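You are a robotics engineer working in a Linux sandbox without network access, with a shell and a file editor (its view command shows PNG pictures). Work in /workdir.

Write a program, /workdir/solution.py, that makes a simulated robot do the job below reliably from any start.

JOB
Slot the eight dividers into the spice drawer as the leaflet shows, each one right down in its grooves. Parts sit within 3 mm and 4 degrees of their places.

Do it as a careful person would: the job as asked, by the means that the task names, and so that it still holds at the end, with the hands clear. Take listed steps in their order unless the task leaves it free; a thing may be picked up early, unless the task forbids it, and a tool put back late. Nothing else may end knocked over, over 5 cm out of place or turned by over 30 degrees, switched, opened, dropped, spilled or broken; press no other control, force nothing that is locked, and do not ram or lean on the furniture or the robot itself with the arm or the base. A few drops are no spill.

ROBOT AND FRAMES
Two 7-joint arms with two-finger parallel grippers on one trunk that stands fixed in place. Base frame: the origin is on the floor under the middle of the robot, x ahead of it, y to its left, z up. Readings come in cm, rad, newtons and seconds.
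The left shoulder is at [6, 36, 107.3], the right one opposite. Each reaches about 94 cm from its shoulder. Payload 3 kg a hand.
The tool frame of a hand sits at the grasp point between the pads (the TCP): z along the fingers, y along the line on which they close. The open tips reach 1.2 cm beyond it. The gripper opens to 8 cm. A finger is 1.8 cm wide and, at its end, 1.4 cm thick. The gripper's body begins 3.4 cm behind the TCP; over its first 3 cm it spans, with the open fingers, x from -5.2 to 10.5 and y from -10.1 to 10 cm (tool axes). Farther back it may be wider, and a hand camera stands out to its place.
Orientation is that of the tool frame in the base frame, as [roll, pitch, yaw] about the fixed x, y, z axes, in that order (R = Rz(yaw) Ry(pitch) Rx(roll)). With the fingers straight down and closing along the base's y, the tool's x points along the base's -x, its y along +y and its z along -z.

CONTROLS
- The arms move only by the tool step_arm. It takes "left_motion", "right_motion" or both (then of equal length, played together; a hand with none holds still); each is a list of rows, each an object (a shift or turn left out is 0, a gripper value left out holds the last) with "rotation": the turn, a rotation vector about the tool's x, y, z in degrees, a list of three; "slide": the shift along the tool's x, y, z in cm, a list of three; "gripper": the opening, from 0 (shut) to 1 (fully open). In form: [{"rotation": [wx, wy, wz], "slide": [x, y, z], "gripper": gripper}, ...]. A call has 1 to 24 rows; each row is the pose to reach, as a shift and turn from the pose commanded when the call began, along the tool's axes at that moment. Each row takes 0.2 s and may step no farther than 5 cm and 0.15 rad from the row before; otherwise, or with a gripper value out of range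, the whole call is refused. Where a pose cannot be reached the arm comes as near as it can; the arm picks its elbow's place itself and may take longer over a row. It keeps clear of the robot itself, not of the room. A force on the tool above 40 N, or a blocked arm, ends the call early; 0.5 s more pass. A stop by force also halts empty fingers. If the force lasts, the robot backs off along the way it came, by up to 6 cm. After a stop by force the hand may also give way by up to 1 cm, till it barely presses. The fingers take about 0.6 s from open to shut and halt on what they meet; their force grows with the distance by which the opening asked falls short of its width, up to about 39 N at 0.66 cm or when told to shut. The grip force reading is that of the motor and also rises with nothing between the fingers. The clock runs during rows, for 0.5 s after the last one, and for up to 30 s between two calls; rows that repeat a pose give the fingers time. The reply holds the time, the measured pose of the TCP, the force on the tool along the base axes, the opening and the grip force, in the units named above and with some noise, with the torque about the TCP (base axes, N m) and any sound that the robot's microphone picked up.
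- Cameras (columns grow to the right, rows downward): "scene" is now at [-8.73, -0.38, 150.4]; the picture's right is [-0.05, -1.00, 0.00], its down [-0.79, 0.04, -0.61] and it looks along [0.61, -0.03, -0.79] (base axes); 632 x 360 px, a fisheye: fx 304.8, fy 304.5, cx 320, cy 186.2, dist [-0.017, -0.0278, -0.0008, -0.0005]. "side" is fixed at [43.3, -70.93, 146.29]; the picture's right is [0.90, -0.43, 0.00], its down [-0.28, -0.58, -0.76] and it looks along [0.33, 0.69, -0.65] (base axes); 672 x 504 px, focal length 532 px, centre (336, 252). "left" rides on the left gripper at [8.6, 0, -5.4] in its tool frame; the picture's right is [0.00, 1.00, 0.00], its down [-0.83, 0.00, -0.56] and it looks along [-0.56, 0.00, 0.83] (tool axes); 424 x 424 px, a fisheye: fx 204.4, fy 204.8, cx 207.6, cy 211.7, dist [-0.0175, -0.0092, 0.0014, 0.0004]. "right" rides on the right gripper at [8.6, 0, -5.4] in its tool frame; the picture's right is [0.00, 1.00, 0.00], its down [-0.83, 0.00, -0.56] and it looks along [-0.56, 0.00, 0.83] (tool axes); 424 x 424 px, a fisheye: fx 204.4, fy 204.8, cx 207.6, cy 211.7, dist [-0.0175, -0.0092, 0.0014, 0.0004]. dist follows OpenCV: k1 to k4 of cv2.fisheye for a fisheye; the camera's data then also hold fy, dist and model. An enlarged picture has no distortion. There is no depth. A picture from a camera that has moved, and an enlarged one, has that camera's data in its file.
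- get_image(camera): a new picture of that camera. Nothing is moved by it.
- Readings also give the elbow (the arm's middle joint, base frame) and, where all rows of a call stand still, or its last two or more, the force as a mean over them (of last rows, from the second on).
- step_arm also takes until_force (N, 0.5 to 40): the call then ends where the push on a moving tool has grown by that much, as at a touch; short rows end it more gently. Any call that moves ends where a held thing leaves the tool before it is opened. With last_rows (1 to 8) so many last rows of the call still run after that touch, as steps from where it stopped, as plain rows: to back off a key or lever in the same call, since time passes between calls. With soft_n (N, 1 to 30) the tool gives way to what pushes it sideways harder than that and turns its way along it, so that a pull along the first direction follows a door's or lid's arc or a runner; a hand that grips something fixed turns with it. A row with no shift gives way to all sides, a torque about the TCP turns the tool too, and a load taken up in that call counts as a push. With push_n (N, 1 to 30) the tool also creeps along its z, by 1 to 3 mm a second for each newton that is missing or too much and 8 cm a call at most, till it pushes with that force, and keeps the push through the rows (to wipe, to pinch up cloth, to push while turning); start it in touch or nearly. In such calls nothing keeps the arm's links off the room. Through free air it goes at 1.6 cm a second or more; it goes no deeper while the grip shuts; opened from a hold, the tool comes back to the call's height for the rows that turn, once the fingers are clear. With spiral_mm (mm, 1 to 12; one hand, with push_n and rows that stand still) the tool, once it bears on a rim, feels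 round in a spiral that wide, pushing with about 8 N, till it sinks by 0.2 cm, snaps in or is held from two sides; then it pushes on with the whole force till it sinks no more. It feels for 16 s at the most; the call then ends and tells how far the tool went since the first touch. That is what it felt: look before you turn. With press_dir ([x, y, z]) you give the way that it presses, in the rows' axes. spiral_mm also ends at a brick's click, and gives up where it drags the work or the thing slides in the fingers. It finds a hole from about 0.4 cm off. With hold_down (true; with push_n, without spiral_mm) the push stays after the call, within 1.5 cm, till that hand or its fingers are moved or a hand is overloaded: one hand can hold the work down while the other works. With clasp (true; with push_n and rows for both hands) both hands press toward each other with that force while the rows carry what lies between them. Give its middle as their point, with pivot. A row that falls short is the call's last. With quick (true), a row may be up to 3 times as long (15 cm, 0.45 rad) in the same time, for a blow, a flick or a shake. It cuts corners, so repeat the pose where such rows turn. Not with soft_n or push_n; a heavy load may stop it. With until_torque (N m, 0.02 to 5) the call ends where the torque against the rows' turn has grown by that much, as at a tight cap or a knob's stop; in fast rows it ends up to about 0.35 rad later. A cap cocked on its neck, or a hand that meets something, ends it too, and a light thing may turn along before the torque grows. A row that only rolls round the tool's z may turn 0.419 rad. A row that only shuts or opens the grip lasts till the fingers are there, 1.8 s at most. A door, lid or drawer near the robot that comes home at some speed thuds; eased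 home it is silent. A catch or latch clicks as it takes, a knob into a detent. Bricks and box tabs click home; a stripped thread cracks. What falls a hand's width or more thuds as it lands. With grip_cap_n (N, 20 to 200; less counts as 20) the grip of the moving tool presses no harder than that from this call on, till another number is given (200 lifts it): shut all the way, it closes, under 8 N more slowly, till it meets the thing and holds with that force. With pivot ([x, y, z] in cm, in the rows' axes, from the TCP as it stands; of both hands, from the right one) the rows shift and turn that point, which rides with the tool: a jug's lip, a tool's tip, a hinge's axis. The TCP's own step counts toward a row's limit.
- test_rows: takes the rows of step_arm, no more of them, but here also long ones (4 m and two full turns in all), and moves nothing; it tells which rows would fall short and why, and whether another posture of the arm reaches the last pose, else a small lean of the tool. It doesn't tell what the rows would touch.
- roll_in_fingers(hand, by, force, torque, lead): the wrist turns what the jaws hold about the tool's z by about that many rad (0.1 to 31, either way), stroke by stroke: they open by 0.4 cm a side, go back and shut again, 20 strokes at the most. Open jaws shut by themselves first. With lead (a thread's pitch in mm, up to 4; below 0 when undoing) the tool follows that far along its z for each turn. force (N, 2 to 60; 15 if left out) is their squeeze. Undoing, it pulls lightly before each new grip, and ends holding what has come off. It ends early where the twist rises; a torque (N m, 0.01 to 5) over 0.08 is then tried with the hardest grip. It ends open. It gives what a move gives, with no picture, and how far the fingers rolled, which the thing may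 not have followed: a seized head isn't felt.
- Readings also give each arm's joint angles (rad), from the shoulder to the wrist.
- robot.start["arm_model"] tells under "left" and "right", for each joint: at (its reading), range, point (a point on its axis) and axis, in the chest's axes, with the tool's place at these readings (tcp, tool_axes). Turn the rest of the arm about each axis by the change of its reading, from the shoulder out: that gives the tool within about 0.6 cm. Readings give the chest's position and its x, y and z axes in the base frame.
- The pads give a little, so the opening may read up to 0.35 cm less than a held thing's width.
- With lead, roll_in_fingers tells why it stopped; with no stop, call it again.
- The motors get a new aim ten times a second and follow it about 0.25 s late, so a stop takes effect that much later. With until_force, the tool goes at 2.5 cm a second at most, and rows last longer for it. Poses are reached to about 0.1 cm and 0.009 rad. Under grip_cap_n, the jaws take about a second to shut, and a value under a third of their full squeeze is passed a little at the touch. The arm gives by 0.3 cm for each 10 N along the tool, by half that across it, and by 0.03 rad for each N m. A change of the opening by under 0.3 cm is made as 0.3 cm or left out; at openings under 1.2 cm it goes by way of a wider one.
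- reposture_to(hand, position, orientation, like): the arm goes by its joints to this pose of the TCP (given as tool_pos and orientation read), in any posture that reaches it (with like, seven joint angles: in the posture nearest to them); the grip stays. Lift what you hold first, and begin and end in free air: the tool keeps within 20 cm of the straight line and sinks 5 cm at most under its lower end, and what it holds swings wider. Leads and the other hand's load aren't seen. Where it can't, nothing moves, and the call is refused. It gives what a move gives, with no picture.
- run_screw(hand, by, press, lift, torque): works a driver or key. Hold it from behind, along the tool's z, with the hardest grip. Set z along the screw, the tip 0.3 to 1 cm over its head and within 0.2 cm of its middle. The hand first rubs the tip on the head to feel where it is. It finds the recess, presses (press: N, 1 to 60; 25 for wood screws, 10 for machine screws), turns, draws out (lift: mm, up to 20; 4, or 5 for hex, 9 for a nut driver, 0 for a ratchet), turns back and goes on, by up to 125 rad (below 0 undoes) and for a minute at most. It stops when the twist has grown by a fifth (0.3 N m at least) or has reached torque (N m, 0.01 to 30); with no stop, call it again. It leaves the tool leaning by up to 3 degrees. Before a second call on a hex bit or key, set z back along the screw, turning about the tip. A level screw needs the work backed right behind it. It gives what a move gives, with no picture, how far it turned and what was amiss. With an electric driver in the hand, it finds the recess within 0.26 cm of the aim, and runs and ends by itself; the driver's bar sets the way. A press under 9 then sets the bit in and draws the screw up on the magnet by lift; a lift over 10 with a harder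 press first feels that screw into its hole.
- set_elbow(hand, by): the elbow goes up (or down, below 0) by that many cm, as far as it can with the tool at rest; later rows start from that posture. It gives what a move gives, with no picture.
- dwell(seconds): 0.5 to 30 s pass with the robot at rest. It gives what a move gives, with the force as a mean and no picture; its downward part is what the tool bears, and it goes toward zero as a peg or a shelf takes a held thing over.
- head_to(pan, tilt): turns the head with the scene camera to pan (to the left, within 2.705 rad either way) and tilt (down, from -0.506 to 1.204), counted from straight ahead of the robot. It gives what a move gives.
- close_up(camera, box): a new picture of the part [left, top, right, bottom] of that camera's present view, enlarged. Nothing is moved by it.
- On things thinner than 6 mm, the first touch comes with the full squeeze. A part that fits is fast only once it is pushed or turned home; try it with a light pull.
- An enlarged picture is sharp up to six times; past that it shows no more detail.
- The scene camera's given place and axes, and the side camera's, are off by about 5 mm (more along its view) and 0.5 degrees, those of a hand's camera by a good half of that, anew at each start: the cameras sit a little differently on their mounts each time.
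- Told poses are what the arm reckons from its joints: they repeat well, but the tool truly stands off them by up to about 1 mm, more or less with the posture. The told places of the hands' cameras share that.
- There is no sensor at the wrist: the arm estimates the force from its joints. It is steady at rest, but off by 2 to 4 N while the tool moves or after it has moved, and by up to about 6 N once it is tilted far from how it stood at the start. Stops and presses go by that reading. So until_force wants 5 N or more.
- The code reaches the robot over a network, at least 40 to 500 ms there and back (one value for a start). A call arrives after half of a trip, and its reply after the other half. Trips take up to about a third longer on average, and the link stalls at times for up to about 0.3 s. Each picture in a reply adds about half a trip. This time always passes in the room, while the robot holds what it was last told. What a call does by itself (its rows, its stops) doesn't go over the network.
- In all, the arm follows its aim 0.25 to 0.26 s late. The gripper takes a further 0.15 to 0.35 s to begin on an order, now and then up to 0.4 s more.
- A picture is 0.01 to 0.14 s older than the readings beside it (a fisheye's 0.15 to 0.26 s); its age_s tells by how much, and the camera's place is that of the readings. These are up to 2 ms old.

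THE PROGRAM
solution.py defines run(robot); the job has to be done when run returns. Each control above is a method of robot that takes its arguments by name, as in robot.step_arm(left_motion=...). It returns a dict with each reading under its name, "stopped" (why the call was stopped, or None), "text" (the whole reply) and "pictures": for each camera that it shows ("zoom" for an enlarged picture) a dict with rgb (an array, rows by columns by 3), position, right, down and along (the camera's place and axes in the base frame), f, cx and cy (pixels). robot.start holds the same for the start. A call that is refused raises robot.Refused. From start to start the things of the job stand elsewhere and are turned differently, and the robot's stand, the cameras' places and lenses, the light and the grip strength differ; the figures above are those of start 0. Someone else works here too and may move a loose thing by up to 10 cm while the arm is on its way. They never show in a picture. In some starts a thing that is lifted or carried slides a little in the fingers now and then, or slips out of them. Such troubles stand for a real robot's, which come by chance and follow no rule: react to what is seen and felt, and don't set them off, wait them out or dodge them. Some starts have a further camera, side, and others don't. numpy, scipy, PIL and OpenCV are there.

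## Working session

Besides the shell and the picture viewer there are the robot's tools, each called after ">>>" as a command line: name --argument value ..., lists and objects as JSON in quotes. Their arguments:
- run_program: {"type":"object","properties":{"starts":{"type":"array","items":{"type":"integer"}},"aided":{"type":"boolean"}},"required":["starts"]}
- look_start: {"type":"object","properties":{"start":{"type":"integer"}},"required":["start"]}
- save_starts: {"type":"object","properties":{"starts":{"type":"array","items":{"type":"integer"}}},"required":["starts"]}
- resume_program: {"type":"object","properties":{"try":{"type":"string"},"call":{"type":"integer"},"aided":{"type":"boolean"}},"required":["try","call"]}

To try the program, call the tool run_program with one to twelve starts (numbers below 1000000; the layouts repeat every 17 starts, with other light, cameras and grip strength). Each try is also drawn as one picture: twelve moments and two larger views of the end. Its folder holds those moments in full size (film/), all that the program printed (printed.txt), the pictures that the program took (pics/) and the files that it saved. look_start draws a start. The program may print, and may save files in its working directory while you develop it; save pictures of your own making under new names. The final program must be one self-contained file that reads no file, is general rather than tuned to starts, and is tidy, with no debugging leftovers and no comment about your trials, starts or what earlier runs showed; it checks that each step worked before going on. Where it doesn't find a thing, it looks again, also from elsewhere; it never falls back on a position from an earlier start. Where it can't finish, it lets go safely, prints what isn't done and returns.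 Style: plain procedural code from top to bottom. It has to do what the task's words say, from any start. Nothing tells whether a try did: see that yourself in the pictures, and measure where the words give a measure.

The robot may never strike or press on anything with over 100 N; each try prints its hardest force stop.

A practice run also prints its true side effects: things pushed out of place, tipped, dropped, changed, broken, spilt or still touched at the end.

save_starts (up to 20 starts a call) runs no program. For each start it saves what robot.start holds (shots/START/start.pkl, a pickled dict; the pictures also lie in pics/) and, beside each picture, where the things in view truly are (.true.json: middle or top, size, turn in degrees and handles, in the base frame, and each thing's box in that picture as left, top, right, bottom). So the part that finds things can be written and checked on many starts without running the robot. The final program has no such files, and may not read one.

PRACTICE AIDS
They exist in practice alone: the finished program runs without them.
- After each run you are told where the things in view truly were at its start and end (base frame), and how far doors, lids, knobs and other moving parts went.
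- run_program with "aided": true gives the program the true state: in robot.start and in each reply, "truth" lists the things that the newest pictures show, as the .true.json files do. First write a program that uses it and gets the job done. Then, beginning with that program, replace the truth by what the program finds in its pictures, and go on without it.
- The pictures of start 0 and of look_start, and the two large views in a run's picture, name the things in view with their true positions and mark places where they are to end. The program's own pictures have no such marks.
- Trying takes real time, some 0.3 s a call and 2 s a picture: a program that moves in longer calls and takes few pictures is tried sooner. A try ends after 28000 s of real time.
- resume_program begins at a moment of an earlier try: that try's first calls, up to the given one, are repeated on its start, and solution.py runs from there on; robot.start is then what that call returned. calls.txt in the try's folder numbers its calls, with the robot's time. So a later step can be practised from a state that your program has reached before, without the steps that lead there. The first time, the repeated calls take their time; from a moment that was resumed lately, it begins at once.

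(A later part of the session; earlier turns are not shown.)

View /workdir/runs/027_start104/film.png

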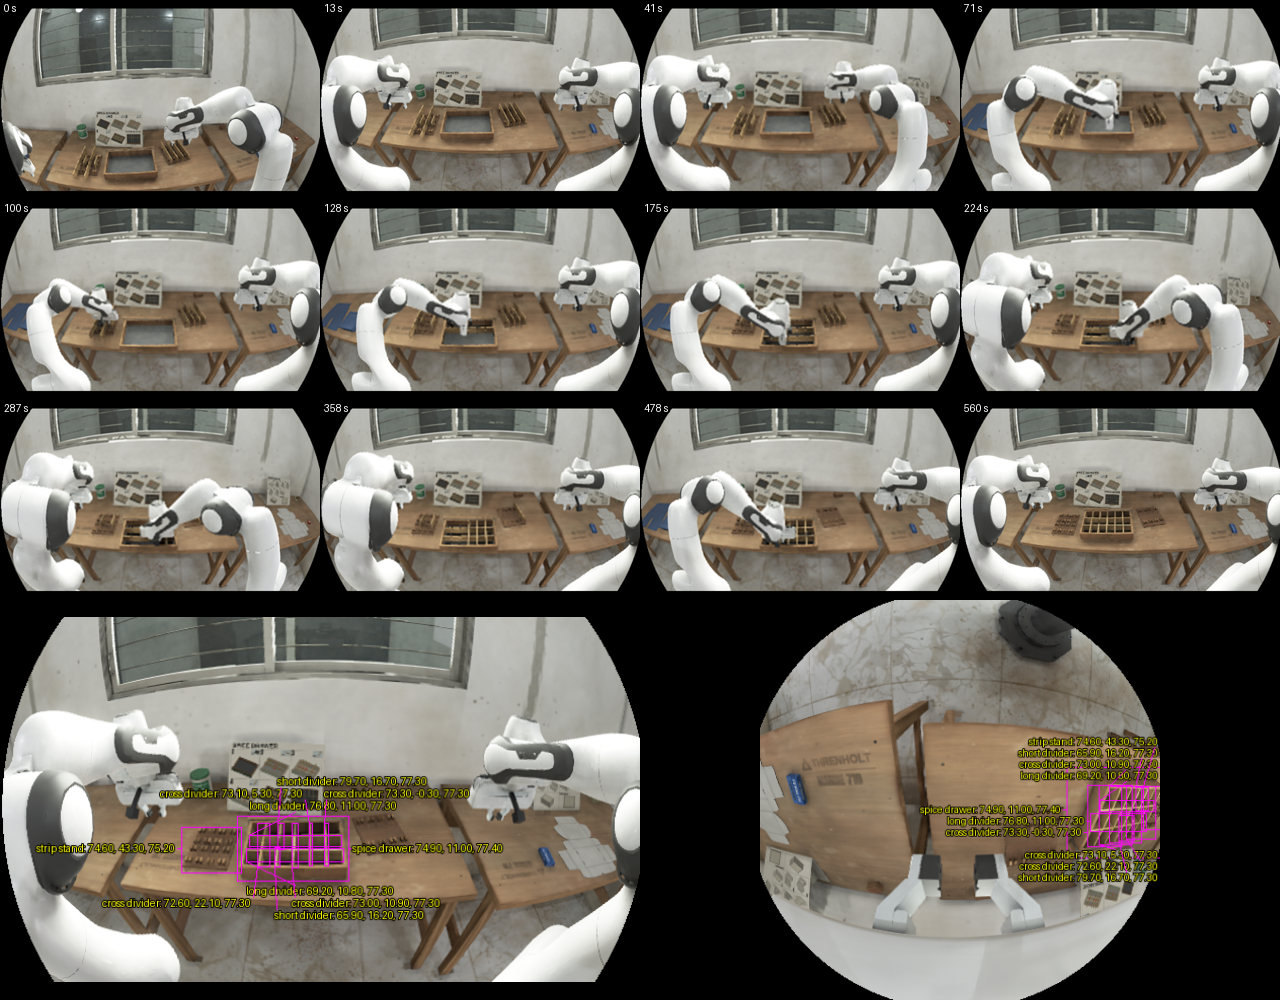

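>>> run_program --starts '[111,112,113,114,115,116,117,118]'

```text
start 111: the program ran to its end; ended at 752 s after 384 calls; force stops 0; side effects: none; picture: runs/028_start111/film.png
truly, at the start (base frame, cm): spice drawer middle [77.7, 6.3, 77.4], turned -100.0 degrees; long divider middle [80.2, 50.6, 77.4], turned -1.0 degrees; long divider middle [79.9, 41.6, 77.4], turned -1.0 degrees; cross divider middle [78.4, -24.0, 77.4], turned -8.0 degrees; cross divider middle [77.8, -28.5, 77.4], turned -8.0 degrees; cross divider middle [77.2, -32.9, 77.4], turned -8.0 degrees; cross divider middle [76.5, -37.4, 77.4], turned -8.0 degrees; short divider middle [80.1, 46.1, 77.4], turned -1.0 degrees; short divider middle [79.8, 37.1, 77.4], turned -1.0 degrees; strip stand middle [77.5, -30.7, 75.2], turned -98.0 degrees
truly, at the end (base frame, cm): spice drawer middle [76.3, 6.3, 77.4], turned -100.0 degrees; long divider middle [81.9, 5.4, 77.3], turned -100.0 degrees; long divider middle [74.4, 6.7, 77.3], turned -100.0 degrees; cross divider middle [80.1, 17.0, 77.3], turned -10.0 degrees; cross divider middle [79.1, 11.5, 77.3], turned -10.0 degrees; cross divider middle [78.1, 6.0, 77.3], turned -10.0 degrees; cross divider middle [76.2, -5.0, 77.3], turned -10.0 degrees; short divider middle [70.4, 1.7, 77.3], turned 170.0 degrees; short divider middle [84.0, -0.7, 77.3], turned -11.0 degrees; strip stand middle [80.0, 43.8, 75.2], turned -91.0 degrees; strip stand middle [77.4, -31.1, 75.2], turned -98.0 degrees
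Trying again: the divider slipped out of the fingers.
Trying again: the divider slipped out of the fingers.
Trying again: the left hand did not get where it was sent (stopped in row 14 (left hand): the held thing left the tool; the commanded pose is now the measured one).
All eight dividers are down in their grooves.

start 112: the program ran to its end; ended at 586 s after 312 calls; force stops 0; side effects: none; picture: runs/028_start112/film.png
truly, at the start (base frame, cm): spice drawer middle [77.4, 3.8, 77.4], turned -86.0 degrees; long divider middle [76.8, 45.2, 77.4], turned 21.0 degrees; long divider middle [80.0, 36.8, 77.4], turned 21.0 degrees; cross divider middle [84.7, -27.6, 77.4], turned 0.0 degrees; cross divider middle [84.7, -32.1, 77.4], turned 0.0 degrees; cross divider middle [84.7, -36.6, 77.4], turned 0.0 degrees; cross divider middle [84.7, -41.1, 77.4], turned 0.0 degrees; short divider middle [78.4, 41.0, 77.4], turned 21.0 degrees; short divider middle [81.6, 32.6, 77.4], turned 21.0 degrees; strip stand middle [84.7, -34.4, 75.2], turned -90.0 degrees; strip stand middle [79.2, 38.9, 75.2], turned -69.0 degrees
truly, at the end (base frame, cm): spice drawer middle [75.6, 3.8, 77.4], turned -85.0 degrees; long divider middle [81.3, 4.3, 77.3], turned 95.0 degrees; long divider middle [73.7, 3.6, 77.3], turned -85.0 degrees; cross divider middle [76.6, 15.1, 77.3], turned 5.0 degrees; cross divider middle [77.0, 9.6, 77.3], turned 5.0 degrees; cross divider middle [77.5, 4.0, 77.3], turned 5.0 degrees; cross divider middle [78.4, -7.2, 77.3], turned 5.0 degrees; short divider middle [71.1, -2.2, 77.3], turned -176.0 degrees; short divider middle [84.8, -1.0, 77.3], turned 5.0 degrees; strip stand middle [79.2, 38.9, 75.2],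 turned -69.0 degrees
All eight dividers are down in their grooves.

start 113: the program ran to its end; ended at 557 s after 320 calls; force stops 0; side effects: none; picture: runs/028_start113/film.png
truly, at the start (base frame, cm): spice drawer middle [74.5, -1.4, 77.4], turned -96.0 degrees; long divider middle [76.1, 40.5, 77.4], turned 12.0 degrees; long divider middle [78.0, 31.7, 77.4], turned 12.0 degrees; cross divider middle [69.4, -34.3, 77.4], turned 25.0 degrees; cross divider middle [71.3, -38.4, 77.4], turned 25.0 degrees; cross divider middle [73.2, -42.5, 77.4], turned 25.0 degrees; cross divider middle [75.2, -46.5, 77.4], turned 25.0 degrees; short divider middle [77.0, 36.1, 77.4], turned 12.0 degrees; short divider middle [79.0, 27.3, 77.4], turned 12.0 degrees; strip stand middle [72.3, -40.4, 75.2], turned -65.0 degrees
truly, at the end (base frame, cm): spice drawer middle [72.7, -1.6, 77.4], turned -97.0 degrees; long divider middle [78.4, -2.3, 77.3], turned 83.0 degrees; long divider middle [70.8, -1.4, 77.3], turned 83.0 degrees; cross divider middle [76.0, 9.3, 77.3], turned -7.0 degrees; cross divider middle [75.3, 3.7, 77.3], turned -7.0 degrees; cross divider middle [74.6, -1.8, 77.3], turned -7.0 degrees; cross divider middle [73.1, -13.0, 77.3], turned -7.0 degrees; short divider middle [67.0, -6.6, 77.3], turned 173.0 degrees; short divider middle [80.7, -8.3, 77.3], turned -7.0 degrees; strip stand middle [72.2, -40.2, 75.2], turned -66.0 degrees; strip stand middle [77.5, 33.9, 75.2], turned -78.0 degrees
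All eight dividers are down in their grooves.

start 114: the program ran to its end; ended at 494 s after 307 calls; force stops 0; side effects: none; picture: runs/028_start114/film.png
truly, at the start (base frame, cm): spice drawer middle [79.7, 10.9, 77.4], turned -91.0 degrees; long divider middle [81.7, 49.0, 77.4], turned 11.0 degrees; long divider middle [83.5, 40.1, 77.4], turned 11.0 degrees; cross divider middle [82.3, -16.5, 77.4], turned -22.0 degrees; cross divider middle [80.7, -20.7, 77.4], turned -22.0 degrees; cross divider middle [79.0, -24.9, 77.4], turned -22.0 degrees; cross divider middle [77.3, -29.1, 77.4], turned -22.0 degrees; short divider middle [82.6, 44.6, 77.4], turned 11.0 degrees; short divider middle [84.3, 35.7, 77.4], turned 11.0 degrees; strip stand middle [79.8, -22.8, 75.2], turned -112.0 degrees
truly, at the end (base frame, cm): spice drawer middle [78.2, 11.0, 77.4], turned -91.0 degrees; long divider middle [83.9, 11.0, 77.3], turned -91.0 degrees; long divider middle [76.3, 11.0, 77.3], turned -91.0 degrees; cross divider middle [80.2, 22.2, 77.3], turned -1.0 degrees; cross divider middle [80.2, 16.6, 77.3], turned 0.0 degrees; cross divider middle [80.1, 11.0, 77.3], turned 0.0 degrees; cross divider middle [80.0, -0.2, 77.3], turned -1.0 degrees; short divider middle [73.3, 5.5, 77.3], turned 179.0 degrees; short divider middle [87.0, 5.4, 77.3], turned -1.0 degrees
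All eight dividers are down in their grooves.

start 115: the program ran to its end; ended at 601 s after 300 calls; force stops 0; side effects: none; picture: runs/028_start115/film.png
truly, at the start (base frame, cm): spice drawer middle [75.3, 3.3, 77.4], turned -97.0 degrees; long divider middle [70.1, 43.6, 77.4], turned 16.0 degrees; long divider middle [72.6, 35.0, 77.4], turned 16.0 degrees; cross divider middle [79.7, -26.5, 77.4], turned 10.0 degrees; cross divider middle [80.5, -30.9, 77.4], turned 10.0 degrees; cross divider middle [81.2, -35.4, 77.4], turned 10.0 degrees; cross divider middle [82.0, -39.8, 77.4], turned 10.0 degrees; short divider middle [71.4, 39.3, 77.4], turned 16.0 degrees; short divider middle [73.9, 30.6, 77.4], turned 16.0 degrees; strip stand middle [72.0, 37.1, 75.2], turned -74.0 degrees; strip stand middle [80.8, -33.2, 75.2], turned -80.0 degrees
truly, at the end (base frame, cm): spice drawer middle [73.8, 3.3, 77.4], turned -98.0 degrees; long divider middle [79.4, 2.5, 77.3], turned 82.0 degrees; long divider middle [71.9, 3.5, 77.3], turned 82.0 degrees; cross divider middle [77.2, 14.1, 77.3], turned -8.0 degrees; cross divider middle [76.4, 8.6, 77.3], turned -8.0 degrees; cross divider middle [75.7, 3.1, 77.3], turned -8.0 degrees; cross divider middle [74.1, -8.1, 77.3], turned -8.0 degrees; short divider middle [68.0, -1.6, 77.3], turned 172.0 degrees; short divider middle [81.7, -3.5, 77.3], turned -8.0 degrees; strip stand middle [72.0, 37.1, 75.2], turned -74.0 degrees
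All eight dividers are down in their grooves.

start 116: the program ran to its end; ended at 600 s after 317 calls; force stops 0; side effects: none; picture: runs/028_start116/film.png
truly, at the start (base frame, cm): spice drawer middle [76.5, 2.6, 77.4], turned -84.0 degrees; long divider middle [71.2, 45.6, 77.4], turned 5.0 degrees; long divider middle [72.0, 36.6, 77.4], turned 5.0 degrees; cross divider middle [72.1, -26.9, 77.4], turned -24.0 degrees; cross divider middle [70.3, -31.1, 77.4], turned -24.0 degrees; cross divider middle [68.5, -35.2, 77.4], turned -24.0 degrees; cross divider middle [66.7, -39.3, 77.4], turned -24.0 degrees; short divider middle [71.6, 41.1, 77.4], turned 5.0 degrees; short divider middle [72.4, 32.1, 77.4], turned 5.0 degrees; strip stand middle [71.8, 38.9, 75.2], turned -85.0 degrees; strip stand middle [69.4, -33.1, 75.2], turned -114.0 degrees
truly, at the end (base frame, cm): spice drawer middle [75.2, 2.5, 77.4], turned -84.0 degrees; long divider middle [80.8, 3.1, 77.3], turned 96.0 degrees; long divider middle [73.2, 2.3, 77.3], turned 96.0 degrees; cross divider middle [75.9, 13.9, 77.3], turned 6.0 degrees; cross divider middle [76.5, 8.2, 77.3], turned 6.0 degrees; cross divider middle [77.0, 2.7, 77.3], turned 6.0 degrees; cross divider middle [78.2, -8.4, 77.3], turned 6.0 degrees; short divider middle [70.8, -3.6, 77.3], turned -174.0 degrees; short divider middle [84.5, -2.2, 77.3], turned 6.0 degrees; strip stand middle [71.8, 38.9, 75.2], turned -85.0 degrees; strip stand middle [69.4, -33.1, 75.2], turned -114.0 degrees
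All eight dividers are down in their grooves.

start 117: the program ran to its end; ended at 552 s after 313 calls; force stops 0; side effects: none; picture: runs/028_start117/film.png
truly, at the start (base frame, cm): spice drawer middle [80.3, -5.1, 77.4], turned -169.0 degrees; long divider middle [77.8, 33.0, 77.4], turned 13.0 degrees; long divider middle [79.8, 24.2, 77.4], turned 13.0 degrees; cross divider middle [77.2, -33.3, 77.4], turned -19.0 degrees; cross divider middle [75.7, -37.5, 77.4], turned -19.0 degrees; cross divider middle [74.2, -41.7, 77.4], turned -19.0 degrees; cross divider middle [72.7, -46.0, 77.4], turned -19.0 degrees; short divider middle [78.8, 28.6, 77.4], turned 13.0 degrees; short divider middle [80.8, 19.8, 77.4], turned 13.0 degrees; strip stand middle [74.9, -39.6, 75.2], turned -109.0 degrees
truly, at the end (base frame, cm): spice drawer middle [78.6, -5.4, 77.4], turned -169.0 degrees; long divider middle [79.7, -11.1, 77.3], turned 11.0 degrees; long divider middle [78.3, -3.5, 77.3], turned 11.0 degrees; cross divider middle [90.0, -5.2, 77.3], turned 101.0 degrees; cross divider middle [84.5, -6.3, 77.3], turned -79.0 degrees; cross divider middle [79.0, -7.3, 77.3], turned -79.0 degrees; cross divider middle [68.0, -9.4, 77.3], turned -79.0 degrees; short divider middle [72.2, -1.5, 77.3], turned 101.0 degrees; short divider middle [74.8, -15.1, 77.3], turned -79.0 degrees; strip stand middle [75.0, -39.5, 75.2], turned -109.0 degrees
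All eight dividers are down in their grooves.

start 118: the program ran to its end; ended at 619 s after 354 calls; force stops 0; side effects: none; picture: runs/028_start118/film.png
truly, at the start (base frame, cm): spice drawer middle [75.5, 6.1, 77.4], turned -92.0 degrees; long divider middle [83.6, 45.0, 77.4], turned -2.0 degrees; long divider middle [83.4, 36.0, 77.4], turned -2.0 degrees; cross divider middle [67.4, -21.1, 77.4], turned -7.0 degrees; cross divider middle [66.9, -25.6, 77.4], turned -7.0 degrees; cross divider middle [66.4, -30.0, 77.4], turned -7.0 degrees; cross divider middle [65.9, -34.5, 77.4], turned -7.0 degrees; short divider middle [83.5, 40.5, 77.4], turned -2.0 degrees; short divider middle [83.2, 31.5, 77.4], turned -2.0 degrees; strip stand middle [83.4, 38.3, 75.2], turned -92.0 degrees; strip stand middle [66.6, -27.8, 75.2], turned -97.0 degrees
truly, at the end (base frame, cm): spice drawer middle [73.7, 6.3, 77.4], turned -92.0 degrees; long divider middle [79.4, 6.1, 77.3], turned -92.0 degrees; long divider middle [71.8, 6.3, 77.3], turned -92.0 degrees; cross divider middle [75.9, 17.4, 77.3], turned -2.0 degrees; cross divider middle [75.8, 11.8, 77.3], turned -2.0 degrees; cross divider middle [75.6, 6.2, 77.3], turned -2.0 degrees; cross divider middle [75.2, -4.9, 77.3], turned -2.0 degrees; short divider middle [68.5, 0.8, 77.3], turned 178.0 degrees; short divider middle [82.3, 0.4, 77.3], turned -2.0 degrees; strip stand middle [66.7, -27.1, 75.2], turned -97.0 degrees
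Trying again: the divider slipped out of the fingers.
Trying again: the right hand did not get where it was sent (stopped in row 5 (right hand): the held thing left the tool; the commanded pose is now the measured one).
All eight dividers are down in their grooves.
```

```bash
cd /workdir && ls runs/028_start111 && sed -n 420,900p solution.py
```

```text
calls.txt
film
film.png
pics
printed.txt
solution.py
    """How closely the pictures show the edges of the group, from 0 to 1, with the short ones counting more."""
    found = [find_edges(pic, marks, 4) for pic, marks in outlines(pics, group, scene)]
    if not found:
        return 0.0
    off, spread, weight = joined(found)
    worth = np.concatenate([marks["worth"] for marks in found])
    return (worth * weight * np.exp(-0.5 * (off / spread) ** 2 / worth)).sum() / worth.sum()


def best_fit(pics, group, scene, play, guesses):
    """Fits the group from each guess: a pose, the sweeps from there and a handicap. It is left at the best."""
    tried = []
    for pose, sweeps, handicap in guesses:
        move_together(group, pose)
        for ranges in sweeps:
            sweep(pics, group, scene, ranges)
        fit(pics, group, scene, play)
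        tried.append((agreement(pics, group, scene) - handicap, group[0]["pose"]))
    move_together(group, max(tried, key=lambda trial: trial[0])[1])
    return support(pics, group, scene)


def fit_held(pics, part, scene):
    """Moves a divider onto its edges in the pictures of the hand that holds it; returns its support. The camera sees
    it edge on, so it takes clear evidence, above all for a short one, to believe that it has slid or tipped."""
    group, doubt = [handle(pics[0]["tool"]), part], 0.05 + 0.6 / LENGTH[part["kind"]]
    sweep(pics, group, scene, (0, 0.35, 0, 0, 0, 0.012))
    pose = group[0]["pose"]
    guesses = [(pose, [], 0), (pose, [(0.4, 0, 0, 0, 0, 0)], 0.04), (pose, [(1.4, 0, 0.4, 0, 0, 0)], doubt),
               (pose, [(1.4, 0, 0.8, 0, 0.14, 0), (0.4, 0, 0.2, 0, 0.03, 0)], doubt + 0.05)]
    guesses += [(pose @ frame(pitch=pitch), [], doubt) for pitch in (-6, -4, -2, 2, 4, 6)]
    return best_fit(pics, group, scene, IN_FINGERS, guesses)


def out_of_step(pics, group, scene):
    """Whether the pictures show a group rather one groove or lane further along than where it is taken to be."""
    pose, shares = group[0]["pose"], []
    for shift in (*REPEATS[group[0]["kind"]], (0, 0)):
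        move_together(group, pose @ frame(*shift))
        shares.append(support(pics, group, scene))
    return max(shares) > shares[-1] + 0.04


def turn_right_way(pics, part, flips, handicap=0.0):
    """Turns a divider's pose by that one of the flips after which the pictures show its slots best."""
    depth = -HEIGHT / 2 + (0.5 if part["kind"] == "long" else -0.5)
    spots = np.array([[[x + aside, 0, depth] for aside in (-0.9, 0, 0.9)] for x in SLOTS[part["kind"]]])
    poses, contrasts = [part["pose"] @ flip for flip in flips], []
    for pose in poses:
        contrast = 0.0
        for pic in pics:
            points = place(pose, spots + [0, THICK / 2 * np.sign(place(inv(pose), pic["eye"][:3, 3])[1]), 0])
            tones = plan_tones(pic, points)
            contrast += (norm(tones[:, ::2] - tones[:, 1:2], axis=2).min(1) * in_view(pic, points).all(1)).mean()
        contrasts.append(contrast - handicap * bool(contrasts))
    part["pose"] = poses[np.argmax(contrasts)]


def plan_grid(x_range, y_range, z, cell):
    """A level grid of points."""
    x, y = np.meshgrid(np.arange(*x_range, cell), np.arange(*y_range, cell), indexing="ij")
    return np.dstack([x, y, np.full(x.shape, z)])


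def plan_tones(pic, grid):
    """The tones that the picture shows at the points of a grid."""
    return np.log(colours(pic, project(pic, grid)) + 8) @ TO_TONE / TONE_SPREAD


def candidates(pic, group, middle, within, yaws):
    """The likeliest poses of a group near a spot on the table, by matching how it would look from above."""
    cell, half, z, eye = 0.5, norm(group[0]["high"][:2]) + 2, TABLE + TOP, pic["eye"][:3, 3]
    centre = middle - (middle - eye[:2]) * TOP / 2 / (eye[2] - TABLE)
    grid, window = (plan_grid(*(centre + np.array([[-size], [size]])).T, z, cell) for size in (half + within, half))
    seen = cv2.GaussianBlur(plan_tones(pic, grid).astype(np.float32), (0, 0), 1.0)
    rays, found = unit(window.reshape(-1, 3) - eye), []
    for yaw in yaws:
        move_together(group, frame(*middle, TABLE, yaw))
        _, stuff, normal = cast(group, eye, rays)
        model = cv2.GaussianBlur(tone_of(stuff, normal).reshape(window.shape).astype(np.float32), (0, 0), 1.0)
        mask = cv2.dilate((stuff != DESK).reshape(window.shape[:2]).astype(np.float32), np.ones((7, 7)))
        likeness = np.nan_to_num(cv2.matchTemplate(seen, model, cv2.TM_CCOEFF_NORMED, mask=mask), posinf=0)
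        _, score, _, (col, row) = cv2.minMaxLoc(likeness)
        found.append((score, frame(*(middle + grid[row, col, :2] - window[0, 0, :2]), TABLE, yaw)))
    return sorted(found, key=lambda pair: -pair[0])


def search(pic, group, others, spots, within):
    """Seeks a group round these spots, apart from the others, and leaves it at the best pose; returns its support."""
    tried = []
    for spot in spots:
        _, rough = candidates(pic, group, np.array(spot), within, range(0, 360, 10))[0]
        taken = any(norm((rough - item["pose"])[:2, 3]) < 8 for item in others)
        for score, pose in candidates(pic, group, rough[:2, 3], 4, range(0, 360, 6))[:4]:
            move_together(group, pose)
            sweep([pic], group, group + others, (2, 2, 0, 0, 0, 0.08))
            share = fit([pic], group, group + others, ROUGHLY_ON_TABLE) - taken
            tried.append((share + score, share, group[0]["pose"]))
    _, share, pose = max(tried, key=lambda trial: trial[0])
    move_together(group, pose)
    return share


def table_edge(pic, before):
    """Where along x the table's front edge runs: the strongest step from the floor's tone to a warmer one."""
    x, y = pic["eye"][:2, 3]
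    grid = plan_grid((x - 16, before), (y - 15, y + 15), TABLE, 0.25)
    tones = np.where(in_view(pic, grid)[..., None], plan_tones(pic, grid), np.nan)
    slope = gaussian_filter1d(tones, 2, axis=0, order=1, mode="nearest")
    step = np.median(np.nan_to_num(slope[..., 1]), axis=1)
    return grid[step.argmax(), 0, 0], step.max()


def heights(scene, edge, grid):
    """How high the known things, on a table with this front edge, stand at the points of a grid."""
    eye = grid.mean((0, 1)) + [0, 0, 2000]
    rays = unit(grid.reshape(-1, 3) - eye)
    chart = (eye[2] + cast(scene, eye, rays)[0] * rays[:, 2]).reshape(grid.shape[:2]).astype(np.float32)
    chart[(grid[..., 0] < edge - 1.5) & (chart < TABLE + 0.1)] = 0
    return chart


def read_off(chart, grid, points):
    """The values that a chart over a grid has under these points."""
    index = np.rint((points[..., :2] - grid[0, 0, :2]) / (grid[1, 0, 0] - grid[0, 0, 0])).astype(int)
    return chart[index[..., 0].clip(0, len(grid) - 1), index[..., 1].clip(0, grid.shape[1] - 1)]


def stray_bamboo(pic, scene, grid):
    """Along the rays through a grid: how much the picture speaks for a further divider, and from what height on."""
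    eye = pic["eye"][:3, 3]
    rays = unit(grid.reshape(-1, 3) - eye)
    depth, stuff, normal = cast(scene + pic["hands"], eye, rays)
    stuff, level = stuff.reshape(grid.shape[:2]), normal[:, 2].reshape(grid.shape[:2]) > 0.85
    light, warm, green = cv2.GaussianBlur(plan_tones(pic, grid) * TONE_SPREAD, (0, 0), 1).transpose(2, 0, 1)
    seen = in_view(pic, grid) & (stuff != HAND)
    desk = seen & (stuff == DESK) & (warm > np.percentile(warm[seen], 40))
    light, green = light - np.median(light[desk]), green - np.median(green[desk])
    bamboo = np.clip((green + 0.03 * light.clip(0, 0.5) - 0.028) / 0.015, -1, 1)
    known = cv2.dilate(np.isin(stuff, (BAMBOO, SLOT, GREEN)).astype(np.uint8), np.ones((3, 3))) > 0
    worth = np.where(known, 0.1 + 0.5 * (light > 0.2) * ~level, 1)
    gain = seen * np.where(bamboo > 0, bamboo * worth, bamboo)
    return gain.astype(np.float32), (eye[2] + depth * rays[:, 2]).reshape(stuff.shape)


def stray_score(views, grid, ground, part, centres, turns):
    """How much stray bamboo a divider covers in all views at each of these places, low down and clear of the ground."""
    half = LENGTH[part["kind"]] / 2 - 0.3
    face = np.array([[x, 0, z] for x in np.linspace(-half, half, 12) for z in (-2.2, 0, 2.2)])
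    points = centres[:, None] + face @ turns.transpose(0, 2, 1)
    score = -2.0 * (points[..., 2] < read_off(ground, grid, points)).mean(1)
    score -= np.interp(centres[:, 2] - TABLE, (-5, 0, 8.5, 20), (2, 0, 0.2, 6))
    for eye, gain, behind in views:
        through = eye + (points - eye) * (grid[0, 0, 2] - eye[2]) / (points[..., 2:] - eye[2])
        area = abs(np.cross(through[:, -3] - through[:, 0], through[:, 2] - through[:, 0])[:, 2])
        shown = points[..., 2] > read_off(behind, grid, through) - 0.3
        score += (read_off(gain, grid, through) * shown).mean(1) * (area / 2 / half + THICK) / HEIGHT / len(views)
    return score


def stray_pose(views, grid, ground, part, roll, spot, chance):
    """A pose near a spot at which a divider explains the stray bamboo, by a random search that narrows down."""
    half = LENGTH[part["kind"]] / 2
    centres = chance.normal(spot, [1 + half / 4, 1 + half / 4, 2], (4000, 3))
    turns = Rotation.from_euler("xyz", chance.normal([roll, 0, 0], [15, 200 / half, 999], (4000, 3)), degrees=True)
    for spread in np.geomspace(2, 0.1, 14):
        blurred = [(eye, cv2.GaussianBlur(gain, (0, 0), 1.5 * spread), behind) for eye, gain, behind in views]
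        best = np.repeat(np.argsort(-stray_score(blurred, grid, ground, part, centres, turns.as_matrix()))[:40], 20)
        steps = chance.normal(0, spread / 2, (len(best), 6)) * [1, 1, 1, 1 / 3, 1 / half, 1 / half]
        centres, turns = centres[best] + steps[:, :3], turns[best] * Rotation.from_rotvec(steps[:, 3:])
    return nudge(np.append(centres[0], turns[0].as_rotvec())) @ frame(z=HEIGHT / 2)


def fit_loose(pics, part, scene, edge, chance):
    """Finds how a divider lies that has fallen near its last pose; returns how well edges and colours bear it out."""
    last, tried = part["pose"][:2, 3], []
    grid = plan_grid(*(last + np.array([[-36], [36]])).T, TABLE + 3, 0.25)
    views = [(pic["eye"][:3, 3], *stray_bamboo(pic, scene, grid)) for pic in pics]
    ground = cv2.erode(heights(scene, edge, grid), np.ones((3, 3)))
    likely = cv2.GaussianBlur(np.mean([gain.clip(0.1) - 0.099 for _, gain, _ in views], axis=0), (0, 0), 8)
    likely = (likely * np.exp(-(norm(grid[..., :2] - last, axis=2) / 16) ** 2)).ravel() ** 2
    spots = chance.choice(grid.reshape(-1, 3), 16, p=likely / likely.sum())
    poses = [stray_pose(views, grid, ground, part, 45 * (i % 4), spot, chance) for i, spot in enumerate(spots)]
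    for _ in range(2):
        for part["pose"] in poses:
            fit(pics, [part], scene + [part], LOOSE, reaches=(6, 4, 3, 2))
            turn_right_way(pics, part, FLIPS)
            fit(pics, [part], scene + [part], LOOSE, reaches=(4, 3, 2, 2))
            score = stray_score(views, grid, ground, part, centre_of(part)[None], part["pose"][None, :3, :3])[0]
            score -= any(norm(centre_of(part) - centre_of(item)) < 1 for item in scene if item["kind"] == part["kind"])
            tried.append((agreement(pics, [part], scene + [part]) + score, part["pose"]))
        tried.sort(key=lambda trial: -trial[0])
        poses = [pose @ frame(x=by * LENGTH[part["kind"]] / 6) for _, pose in tried[:3] for by in (-1, 0, 1)]
    part["pose"] = tried[0][1]
    return tried[0][0]


# ---------------------------------------------------------------- the robot

class Trouble(Exception):
    """A step did not go as planned."""


def pose_in(reading, hand):
    roll, pitch, yaw = np.degrees(reading[hand + "_orientation"])
    return frame(*reading[hand + "_tool_pos"], yaw, pitch, roll)


def tool(job, hand):
    return pose_in(job["now"], hand)


def opening(job, hand):
    return job["now"][hand + "_gripper_width"]


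def twist(job, hand, poses):
    """The tool's heading in degrees, and how far that lies from the middle of the range of the last joint."""
    out = poses[..., :2, 3] - job["shoulder"][hand][:2]
    middle = np.degrees(np.arctan2(out[..., 1], out[..., 0])) - 45 * SIDE[hand]
    off = wrapped(np.degrees(np.arctan2(-poses[..., 0, 1], poses[..., 1, 1])) - middle)
    return middle + off, off


def margin(job, hand, poses):
    """How much nearer than its utmost reach the arm has these tool poses, in cm."""
    back = poses[..., :3, 3] - 20.7 * poses[..., :3, 2] - job["shoulder"][hand]
    along = (back * poses[..., :3, 2]).sum(-1)
    spare = 71.9 - np.hypot(along, np.sqrt((back ** 2).sum(-1) - along ** 2) - 8.8)
    return np.minimum(spare, (156 - abs(twist(job, hand, poses)[1])) / 3)


def rows_to(job, hand, goal, pace):
    """Rows along the straight way to a pose, eased at both ends and turning the way that the wrist allows."""
    start = tool(job, hand)
    turn = twist(job, hand, goal)[0] - twist(job, hand, start)[0]
    rest = step_between(np.eye(4), goal @ frame(yaw=turn) @ inv(start))[3:]
    shift = goal[:3, 3] - start[:3, 3]
    count = int(np.ceil(1.5 * max(norm(shift) / pace, (abs(np.radians(turn)) + norm(rest)) / 0.14, 0.1)))
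    rows = []
    for t in np.arange(1, min(count, 22) + 1) / count:
        t = t * t * (3 - 2 * t)
        pose = nudge(np.append([0, 0, 0], t * rest)) @ start @ frame(yaw=-t * turn)
        pose[:3, 3] = start[:3, 3] + t * shift
        step = step_between(start, pose)
        rows.append({"slide": step[:3].tolist(), "rotation": np.degrees(step[3:]).tolist()})
    return rows, count <= 22


def move(job, hand, goal, pace=4.8, grip=None, rest=0, **limits):
    """Takes the tool to a pose, at most so many cm a row; tells whether it went all the way without a stop."""
    for _ in range(5):
        rows, last = rows_to(job, hand, goal, pace)
        rows += rows[-1:] * (rest * last)
        if grip is not None:
            rows[0] = dict(rows[0], gripper=grip)
        job["now"] = job["robot"].step_arm(**{hand + "_motion": rows}, **limits)
        if job["now"]["stopped"] or last:
            break
    return not job["now"]["stopped"]


def go(job, hand, goal, **how):
    """A move through free air, which must arrive."""
    free = move(job, hand, goal, **how)
    off = step_between(goal, tool(job, hand))
    if not free or norm(off[:3]) > 1 or norm(off[3:]) > 0.05:
        raise Trouble(f"the {hand} hand did not get where it was sent ({job['now']['stopped'] or 'out of reach'})")


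def settle(job, hand, goal):
    """Corrects the tool's pose until its readings agree closely with the goal."""
    for _ in range(3):
        off = step_between(goal, tool(job, hand))
        if norm(off[:2]) < 0.05 and abs(off[2]) < 0.12 and abs(off[3:]).max() < 0.0045:
            break
        go(job, hand, goal)


def press_down(job, hand, goal, force):
    """Lowers the tool toward a pose until it meets this force; past a mere brush it goes on in a short, slow step."""
    free = job["now"][hand + "_force"][2]
    for _ in range(4):
        if move(job, hand, goal, pace=0.5, until_force=force, rest=2):
            break
        above = tool(job, hand)[2, 3] - goal[2, 3]
        go(job, hand, raised(tool(job, hand), -np.clip(above, 0, 0.3)), pace=0.1, rest=2)
        if above < 0.5 or job["now"][hand + "_force"][2] - free > force - 1:
            break


def set_grip(job, hand, width):
    job["now"] = job["robot"].step_arm(**{hand + "_motion": [{"gripper": width / 8}]})


def free_hands(job):
    return [hand for hand in SIDE if not job["held"] or job["held"]["hand"] != hand]


def other(hand):
    return "left" if hand == "right" else "right"


def lift_clear(job, hand):
    """Takes a hand straight up until it, and a divider in it, pass over everything."""
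    lowest = tool(job, hand)[2, 3] - 4.1
    if hand not in free_hands(job):
        lowest = min(lowest, corners_of(job["held"]["part"], tool(job, hand) @ inv(job["held"]["grip"]))[:, 2].min())
    if lowest < TABLE + 9:
        move(job, hand, raised(tool(job, hand), TABLE + 9.8 - lowest), pace=2.5)


def let_go(job, hand):
    """Opens the fingers a little and draws them straight back."""
    set_grip(job, hand, min(opening(job, hand) + 1.2, 8))
    move(job, hand, tool(job, hand) @ frame(z=-5), pace=2.5)


def park(job, hand):
    """Takes a hand up and aside, out of the head's sight line and of the other arm's way."""
    aside = frame(52, 46 * SIDE[hand], 108) @ DOWN
    if norm(tool(job, hand)[:3, 3] - aside[:3, 3]) > 2:
        lift_clear(job, hand)
        move(job, hand, aside)


def use(job, hand):
    """Clears the other arm out of this one's way, and unwinds this one if its shoulder has swung round."""
    park(job, other(hand))
    joints = hand + "_joint angles"
    if hand in free_hands(job) and max(abs(job["now"][joints][i]) for i in (0, 2)) > 1.5:
        park(job, hand)
        job["now"] = job["robot"].reposture_to(hand=hand, position=job["now"][hand + "_tool_pos"],
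                                               orientation=job["now"][hand + "_orientation"],
                                               like=job["robot"].start[joints])


def picture(job, camera, within=None, points=None):
    """A new picture: the camera's whole view, or the part of an earlier one round these points, enlarged."""
    if within is None:
        reply = job["robot"].get_image(camera=camera)
        pic = dict(reply["pictures"][camera])
    else:
        pixels, size = project(within, points), np.array(within["rgb"].shape[1::-1])
        half = np.clip(np.ptp(pixels, axis=0) / 2, size[0] / 12, size / 2)
        middle = np.clip((pixels.min(0) + pixels.max(0)) / 2, half, size - half)
        box = np.append(middle - half, middle + half).astype(int).tolist()
        pic = dict(job["robot"].close_up(camera=camera, box=box)["pictures"]["zoom"])
    pic["rgb"], pic["eye"] = np.asarray(pic["rgb"], np.float32), np.eye(4)
    pic["eye"][:3] = np.column_stack([pic[name] for name in ("right", "down", "along", "position")])
    pic["hands"] = [make_hand(tool(job, hand), opening(job, hand)) for hand in SIDE]
    if camera in SIDE:
        pic["tool"] = tool(job, camera)
        pic["eye"] = pic["tool"] @ job["mount"][camera] @ inv(pic["tool"]) @ pic["eye"]
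    return pic


# ---------------------------------------------------------------- planning

def seat(drawer_pose, slot):
    """The pose of the divider that stands right down in this place of the leaflet."""
    _, x, y, heading = slot
    return drawer_pose @ frame(x, y, TOP, heading)


def seats(drawer_pose, slot):
    """The ways round in which a divider fits its place."""
    return [seat(drawer_pose, slot) @ frame(yaw=turn) for turn in ((0,) if slot[0] == "short" else (0, 180))]


def grips(kind):
    """Tool poses on a divider's top edge that leave the fingers room in the drawer, and how awkward each is."""
    poses, costs = [], []
    for (back, cost), heading, lean in itertools.product(HOLDS[kind], (0, 180), (0, 7, -7, 14, -14)):
        pose = frame(yaw=heading) @ frame(-back, 0, -BITE, pitch=-lean) @ DOWN
        if min(abs(pose[0, 3] - SLOTS[kind])) > 1.5:
            poses.append(pose)
            costs.append(cost + abs(lean) / 7)
    return np.array(poses), np.array(costs)


def ease_of(job, hand, poses):
    """How well the arm reaches these poses and the places right above them."""
    spare = np.minimum(margin(job, hand, poses), margin(job, hand, raised(poses, 10)))
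    return np.where(spare < 0.7, spare - 100, np.minimum(spare, 2.5) * 2 + np.minimum(spare, 5) / 2)


def best_ways(job, part, slot, drawer_poses):
    """For each pose of the drawer: the ease of the best way to take a divider to its place, and that way."""
    held = job["held"] if job["held"] and job["held"]["part"] is part else None
    poses, costs = (held["grip"][None], 0) if held else grips(part["kind"])
    if job["loose"] and not held:
        costs = costs + 15 * ~has_room(*ground_round(job, part, job["loose"]), part["pose"] @ poses, THICK + 1.6)
    ways, ease = [], []
    for hand in [held["hand"]] if held else SIDE:
        taking = np.inf if held else ease_of(job, hand, part["pose"] @ poses)
        for goal in seats(np.eye(4), slot):
            ease.append(np.minimum(taking, ease_of(job, hand, drawer_poses[:, None] @ (goal @ poses))) - costs)
            ways += [(hand, grip, goal) for grip in poses]
    ease = np.hstack(ease)
    return ease.max(1), [ways[i] for i in ease.argmax(1)]


def best_way(job, part, slot):
    """With the drawer where it is: the ease, the hand, its grip and the divider's pose in the drawer."""
    [ease], [way] = best_ways(job, part, slot, job["drawer"][0]["pose"][None])
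    return ease, *way


def gap(item, poses, others):
    """The least distance, seen from above, between a thing at each of these poses and the other things."""
    own = corners_of(item, np.eye(4)) @ poses[:, :2, :3].transpose(0, 2, 1) + poses[:, None, :2, 3]
    least = np.full(len(poses), np.inf)
    for obstacle in others:
        its_axes = np.broadcast_to(levelled(obstacle["pose"])[:2, :2], (len(poses), 2, 2))
        axes = np.concatenate([poses[:, :2, :2], its_axes], axis=2)
        mine, theirs = own @ axes, corners_of(obstacle)[:, :2] @ axes
        least = np.minimum(least, np.maximum(mine.min(1) - theirs.max(1), theirs.min(1) - mine.max(1)).max(1))
    return least


def standing(job):
    """All that is known to stand on the table beside the drawer."""
    return [item for group in job["stands"] for item in group]


def eases(job, slots, drawer_poses):
    """For each of these places and each pose of the drawer: how easily a divider of its kind is put in."""
    parts = [job["held"]["part"]] if job["held"] else standing(job)
    return np.array([np.max([best_ways(job, part, slot, drawer_poses)[0] for part in parts
                             if part["kind"] == slot[0]], axis=0) for slot in slots])


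def slides(job, item, others, foot, slack):
    """The poses to which a thing can be slid, clear of the others but for the slack and with its foot (half length and
    breadth) on the table, and the effort of each."""
    start = levelled(item["pose"])
    rear = max(corners_of(job["drawer"][0], job["home"])[:, 0].max(), corners_of(item, start)[:, 0].max())
    shifts = np.array(list(itertools.product(np.arange(-24, 25, 1.5), range(-12, 13, 1), range(-30, 31, 5))))
    for share in (1, 0.25, 0.5, 0.75, 1):
        poses = np.tile(start, (len(shifts), 1, 1))
        poses[:, :3, :3] = start[:3, :3] @ Rotation.from_rotvec(share * np.radians(shifts) * [0, 0, 1]).as_matrix()
        poses[:, :2, 3] += share * shifts[:, :2]
        fine = (poses[:, 0, :3] @ corners_of(item, np.eye(4)).T).max(1) + poses[:, 0, 3] < rear + 0.01
        fine &= poses[:, 0, 3] - abs(poses[:, 0, :2]) @ foot >= job["edge"]
        for obstacle in others:
            fine &= gap(item, poses, [obstacle]) > min(gap(item, start[None], [obstacle])[0], 1.2) - slack
        fine |= ~shifts.any(1)
        shifts, poses = shifts[fine], poses[fine]
    return poses, abs(shifts) @ [0.03, 0.06, 0.06]


def drawer_slides(job):
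    """The poses to which the drawer can be slid, and the effort of each."""
    return slides(job, job["drawer"][0], standing(job) + job["loose"], (12, 10), 0.01)


def drawer_spot(job, slots):
    """The pose to which the drawer can be slid and at which these places are easiest to reach, and that ease."""
    poses, efforts = drawer_slides(job)
    ease = eases(job, slots, poses)
    best = np.argmax(ease.min(0) + ease.mean(0) - efforts)
    return poses[best], ease[:, best].min()


def wall_grip(job, goal):
    """The hand and its pose on a wall of the drawer that reach well and slide it to a pose with the least twisting."""
    across = (-14.2, -8.4, -2.8, 2.8, 8.4, 14.2)
    walls = [(x, -12.6, 0, 2.8) for x in across] + [(x, 11.8, 0, 1.2) for x in across]
    walls += [(x, y, 90, 1.2) for x in (-17.2, 17.2) for y in (-7.6, 0, 7.6)]
    ends, options = np.array([levelled(job["drawer"][0]["pose"]), goal]), []
    right, back, turning = unit(step_between(*ends)[[0, 1, 5]] * [1, 1, 13])
    for hand, (x, y, heading, width), turn, lean in itertools.product(free_hands(job), walls, (0, 180), (0, 8, -8)):
        grip = frame(x, y, RIM - 0.1, heading + turn) @ frame(pitch=-lean) @ DOWN
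        room = gap(patch(-1, 1, width / 2 + 3), ends @ grip, standing(job) + job["loose"]).min()
        if room > 0.3 and np.ptp(twist(job, hand, ends @ grip)[0]) < 120:
            twisting, leading = abs(13 * turning - x * back + (y + 2) * right), x * right + (y + 2) * back
            ease = ease_of(job, hand, ends @ grip).min() - abs(lean) / 4 - 0.5 * twisting + 0.1 * leading
            options.append((ease, hand, grip, width))
    ease, hand, grip, width = max(options, key=lambda option: option[0], default=(-100, None, None, None))
    if ease < -50:
```

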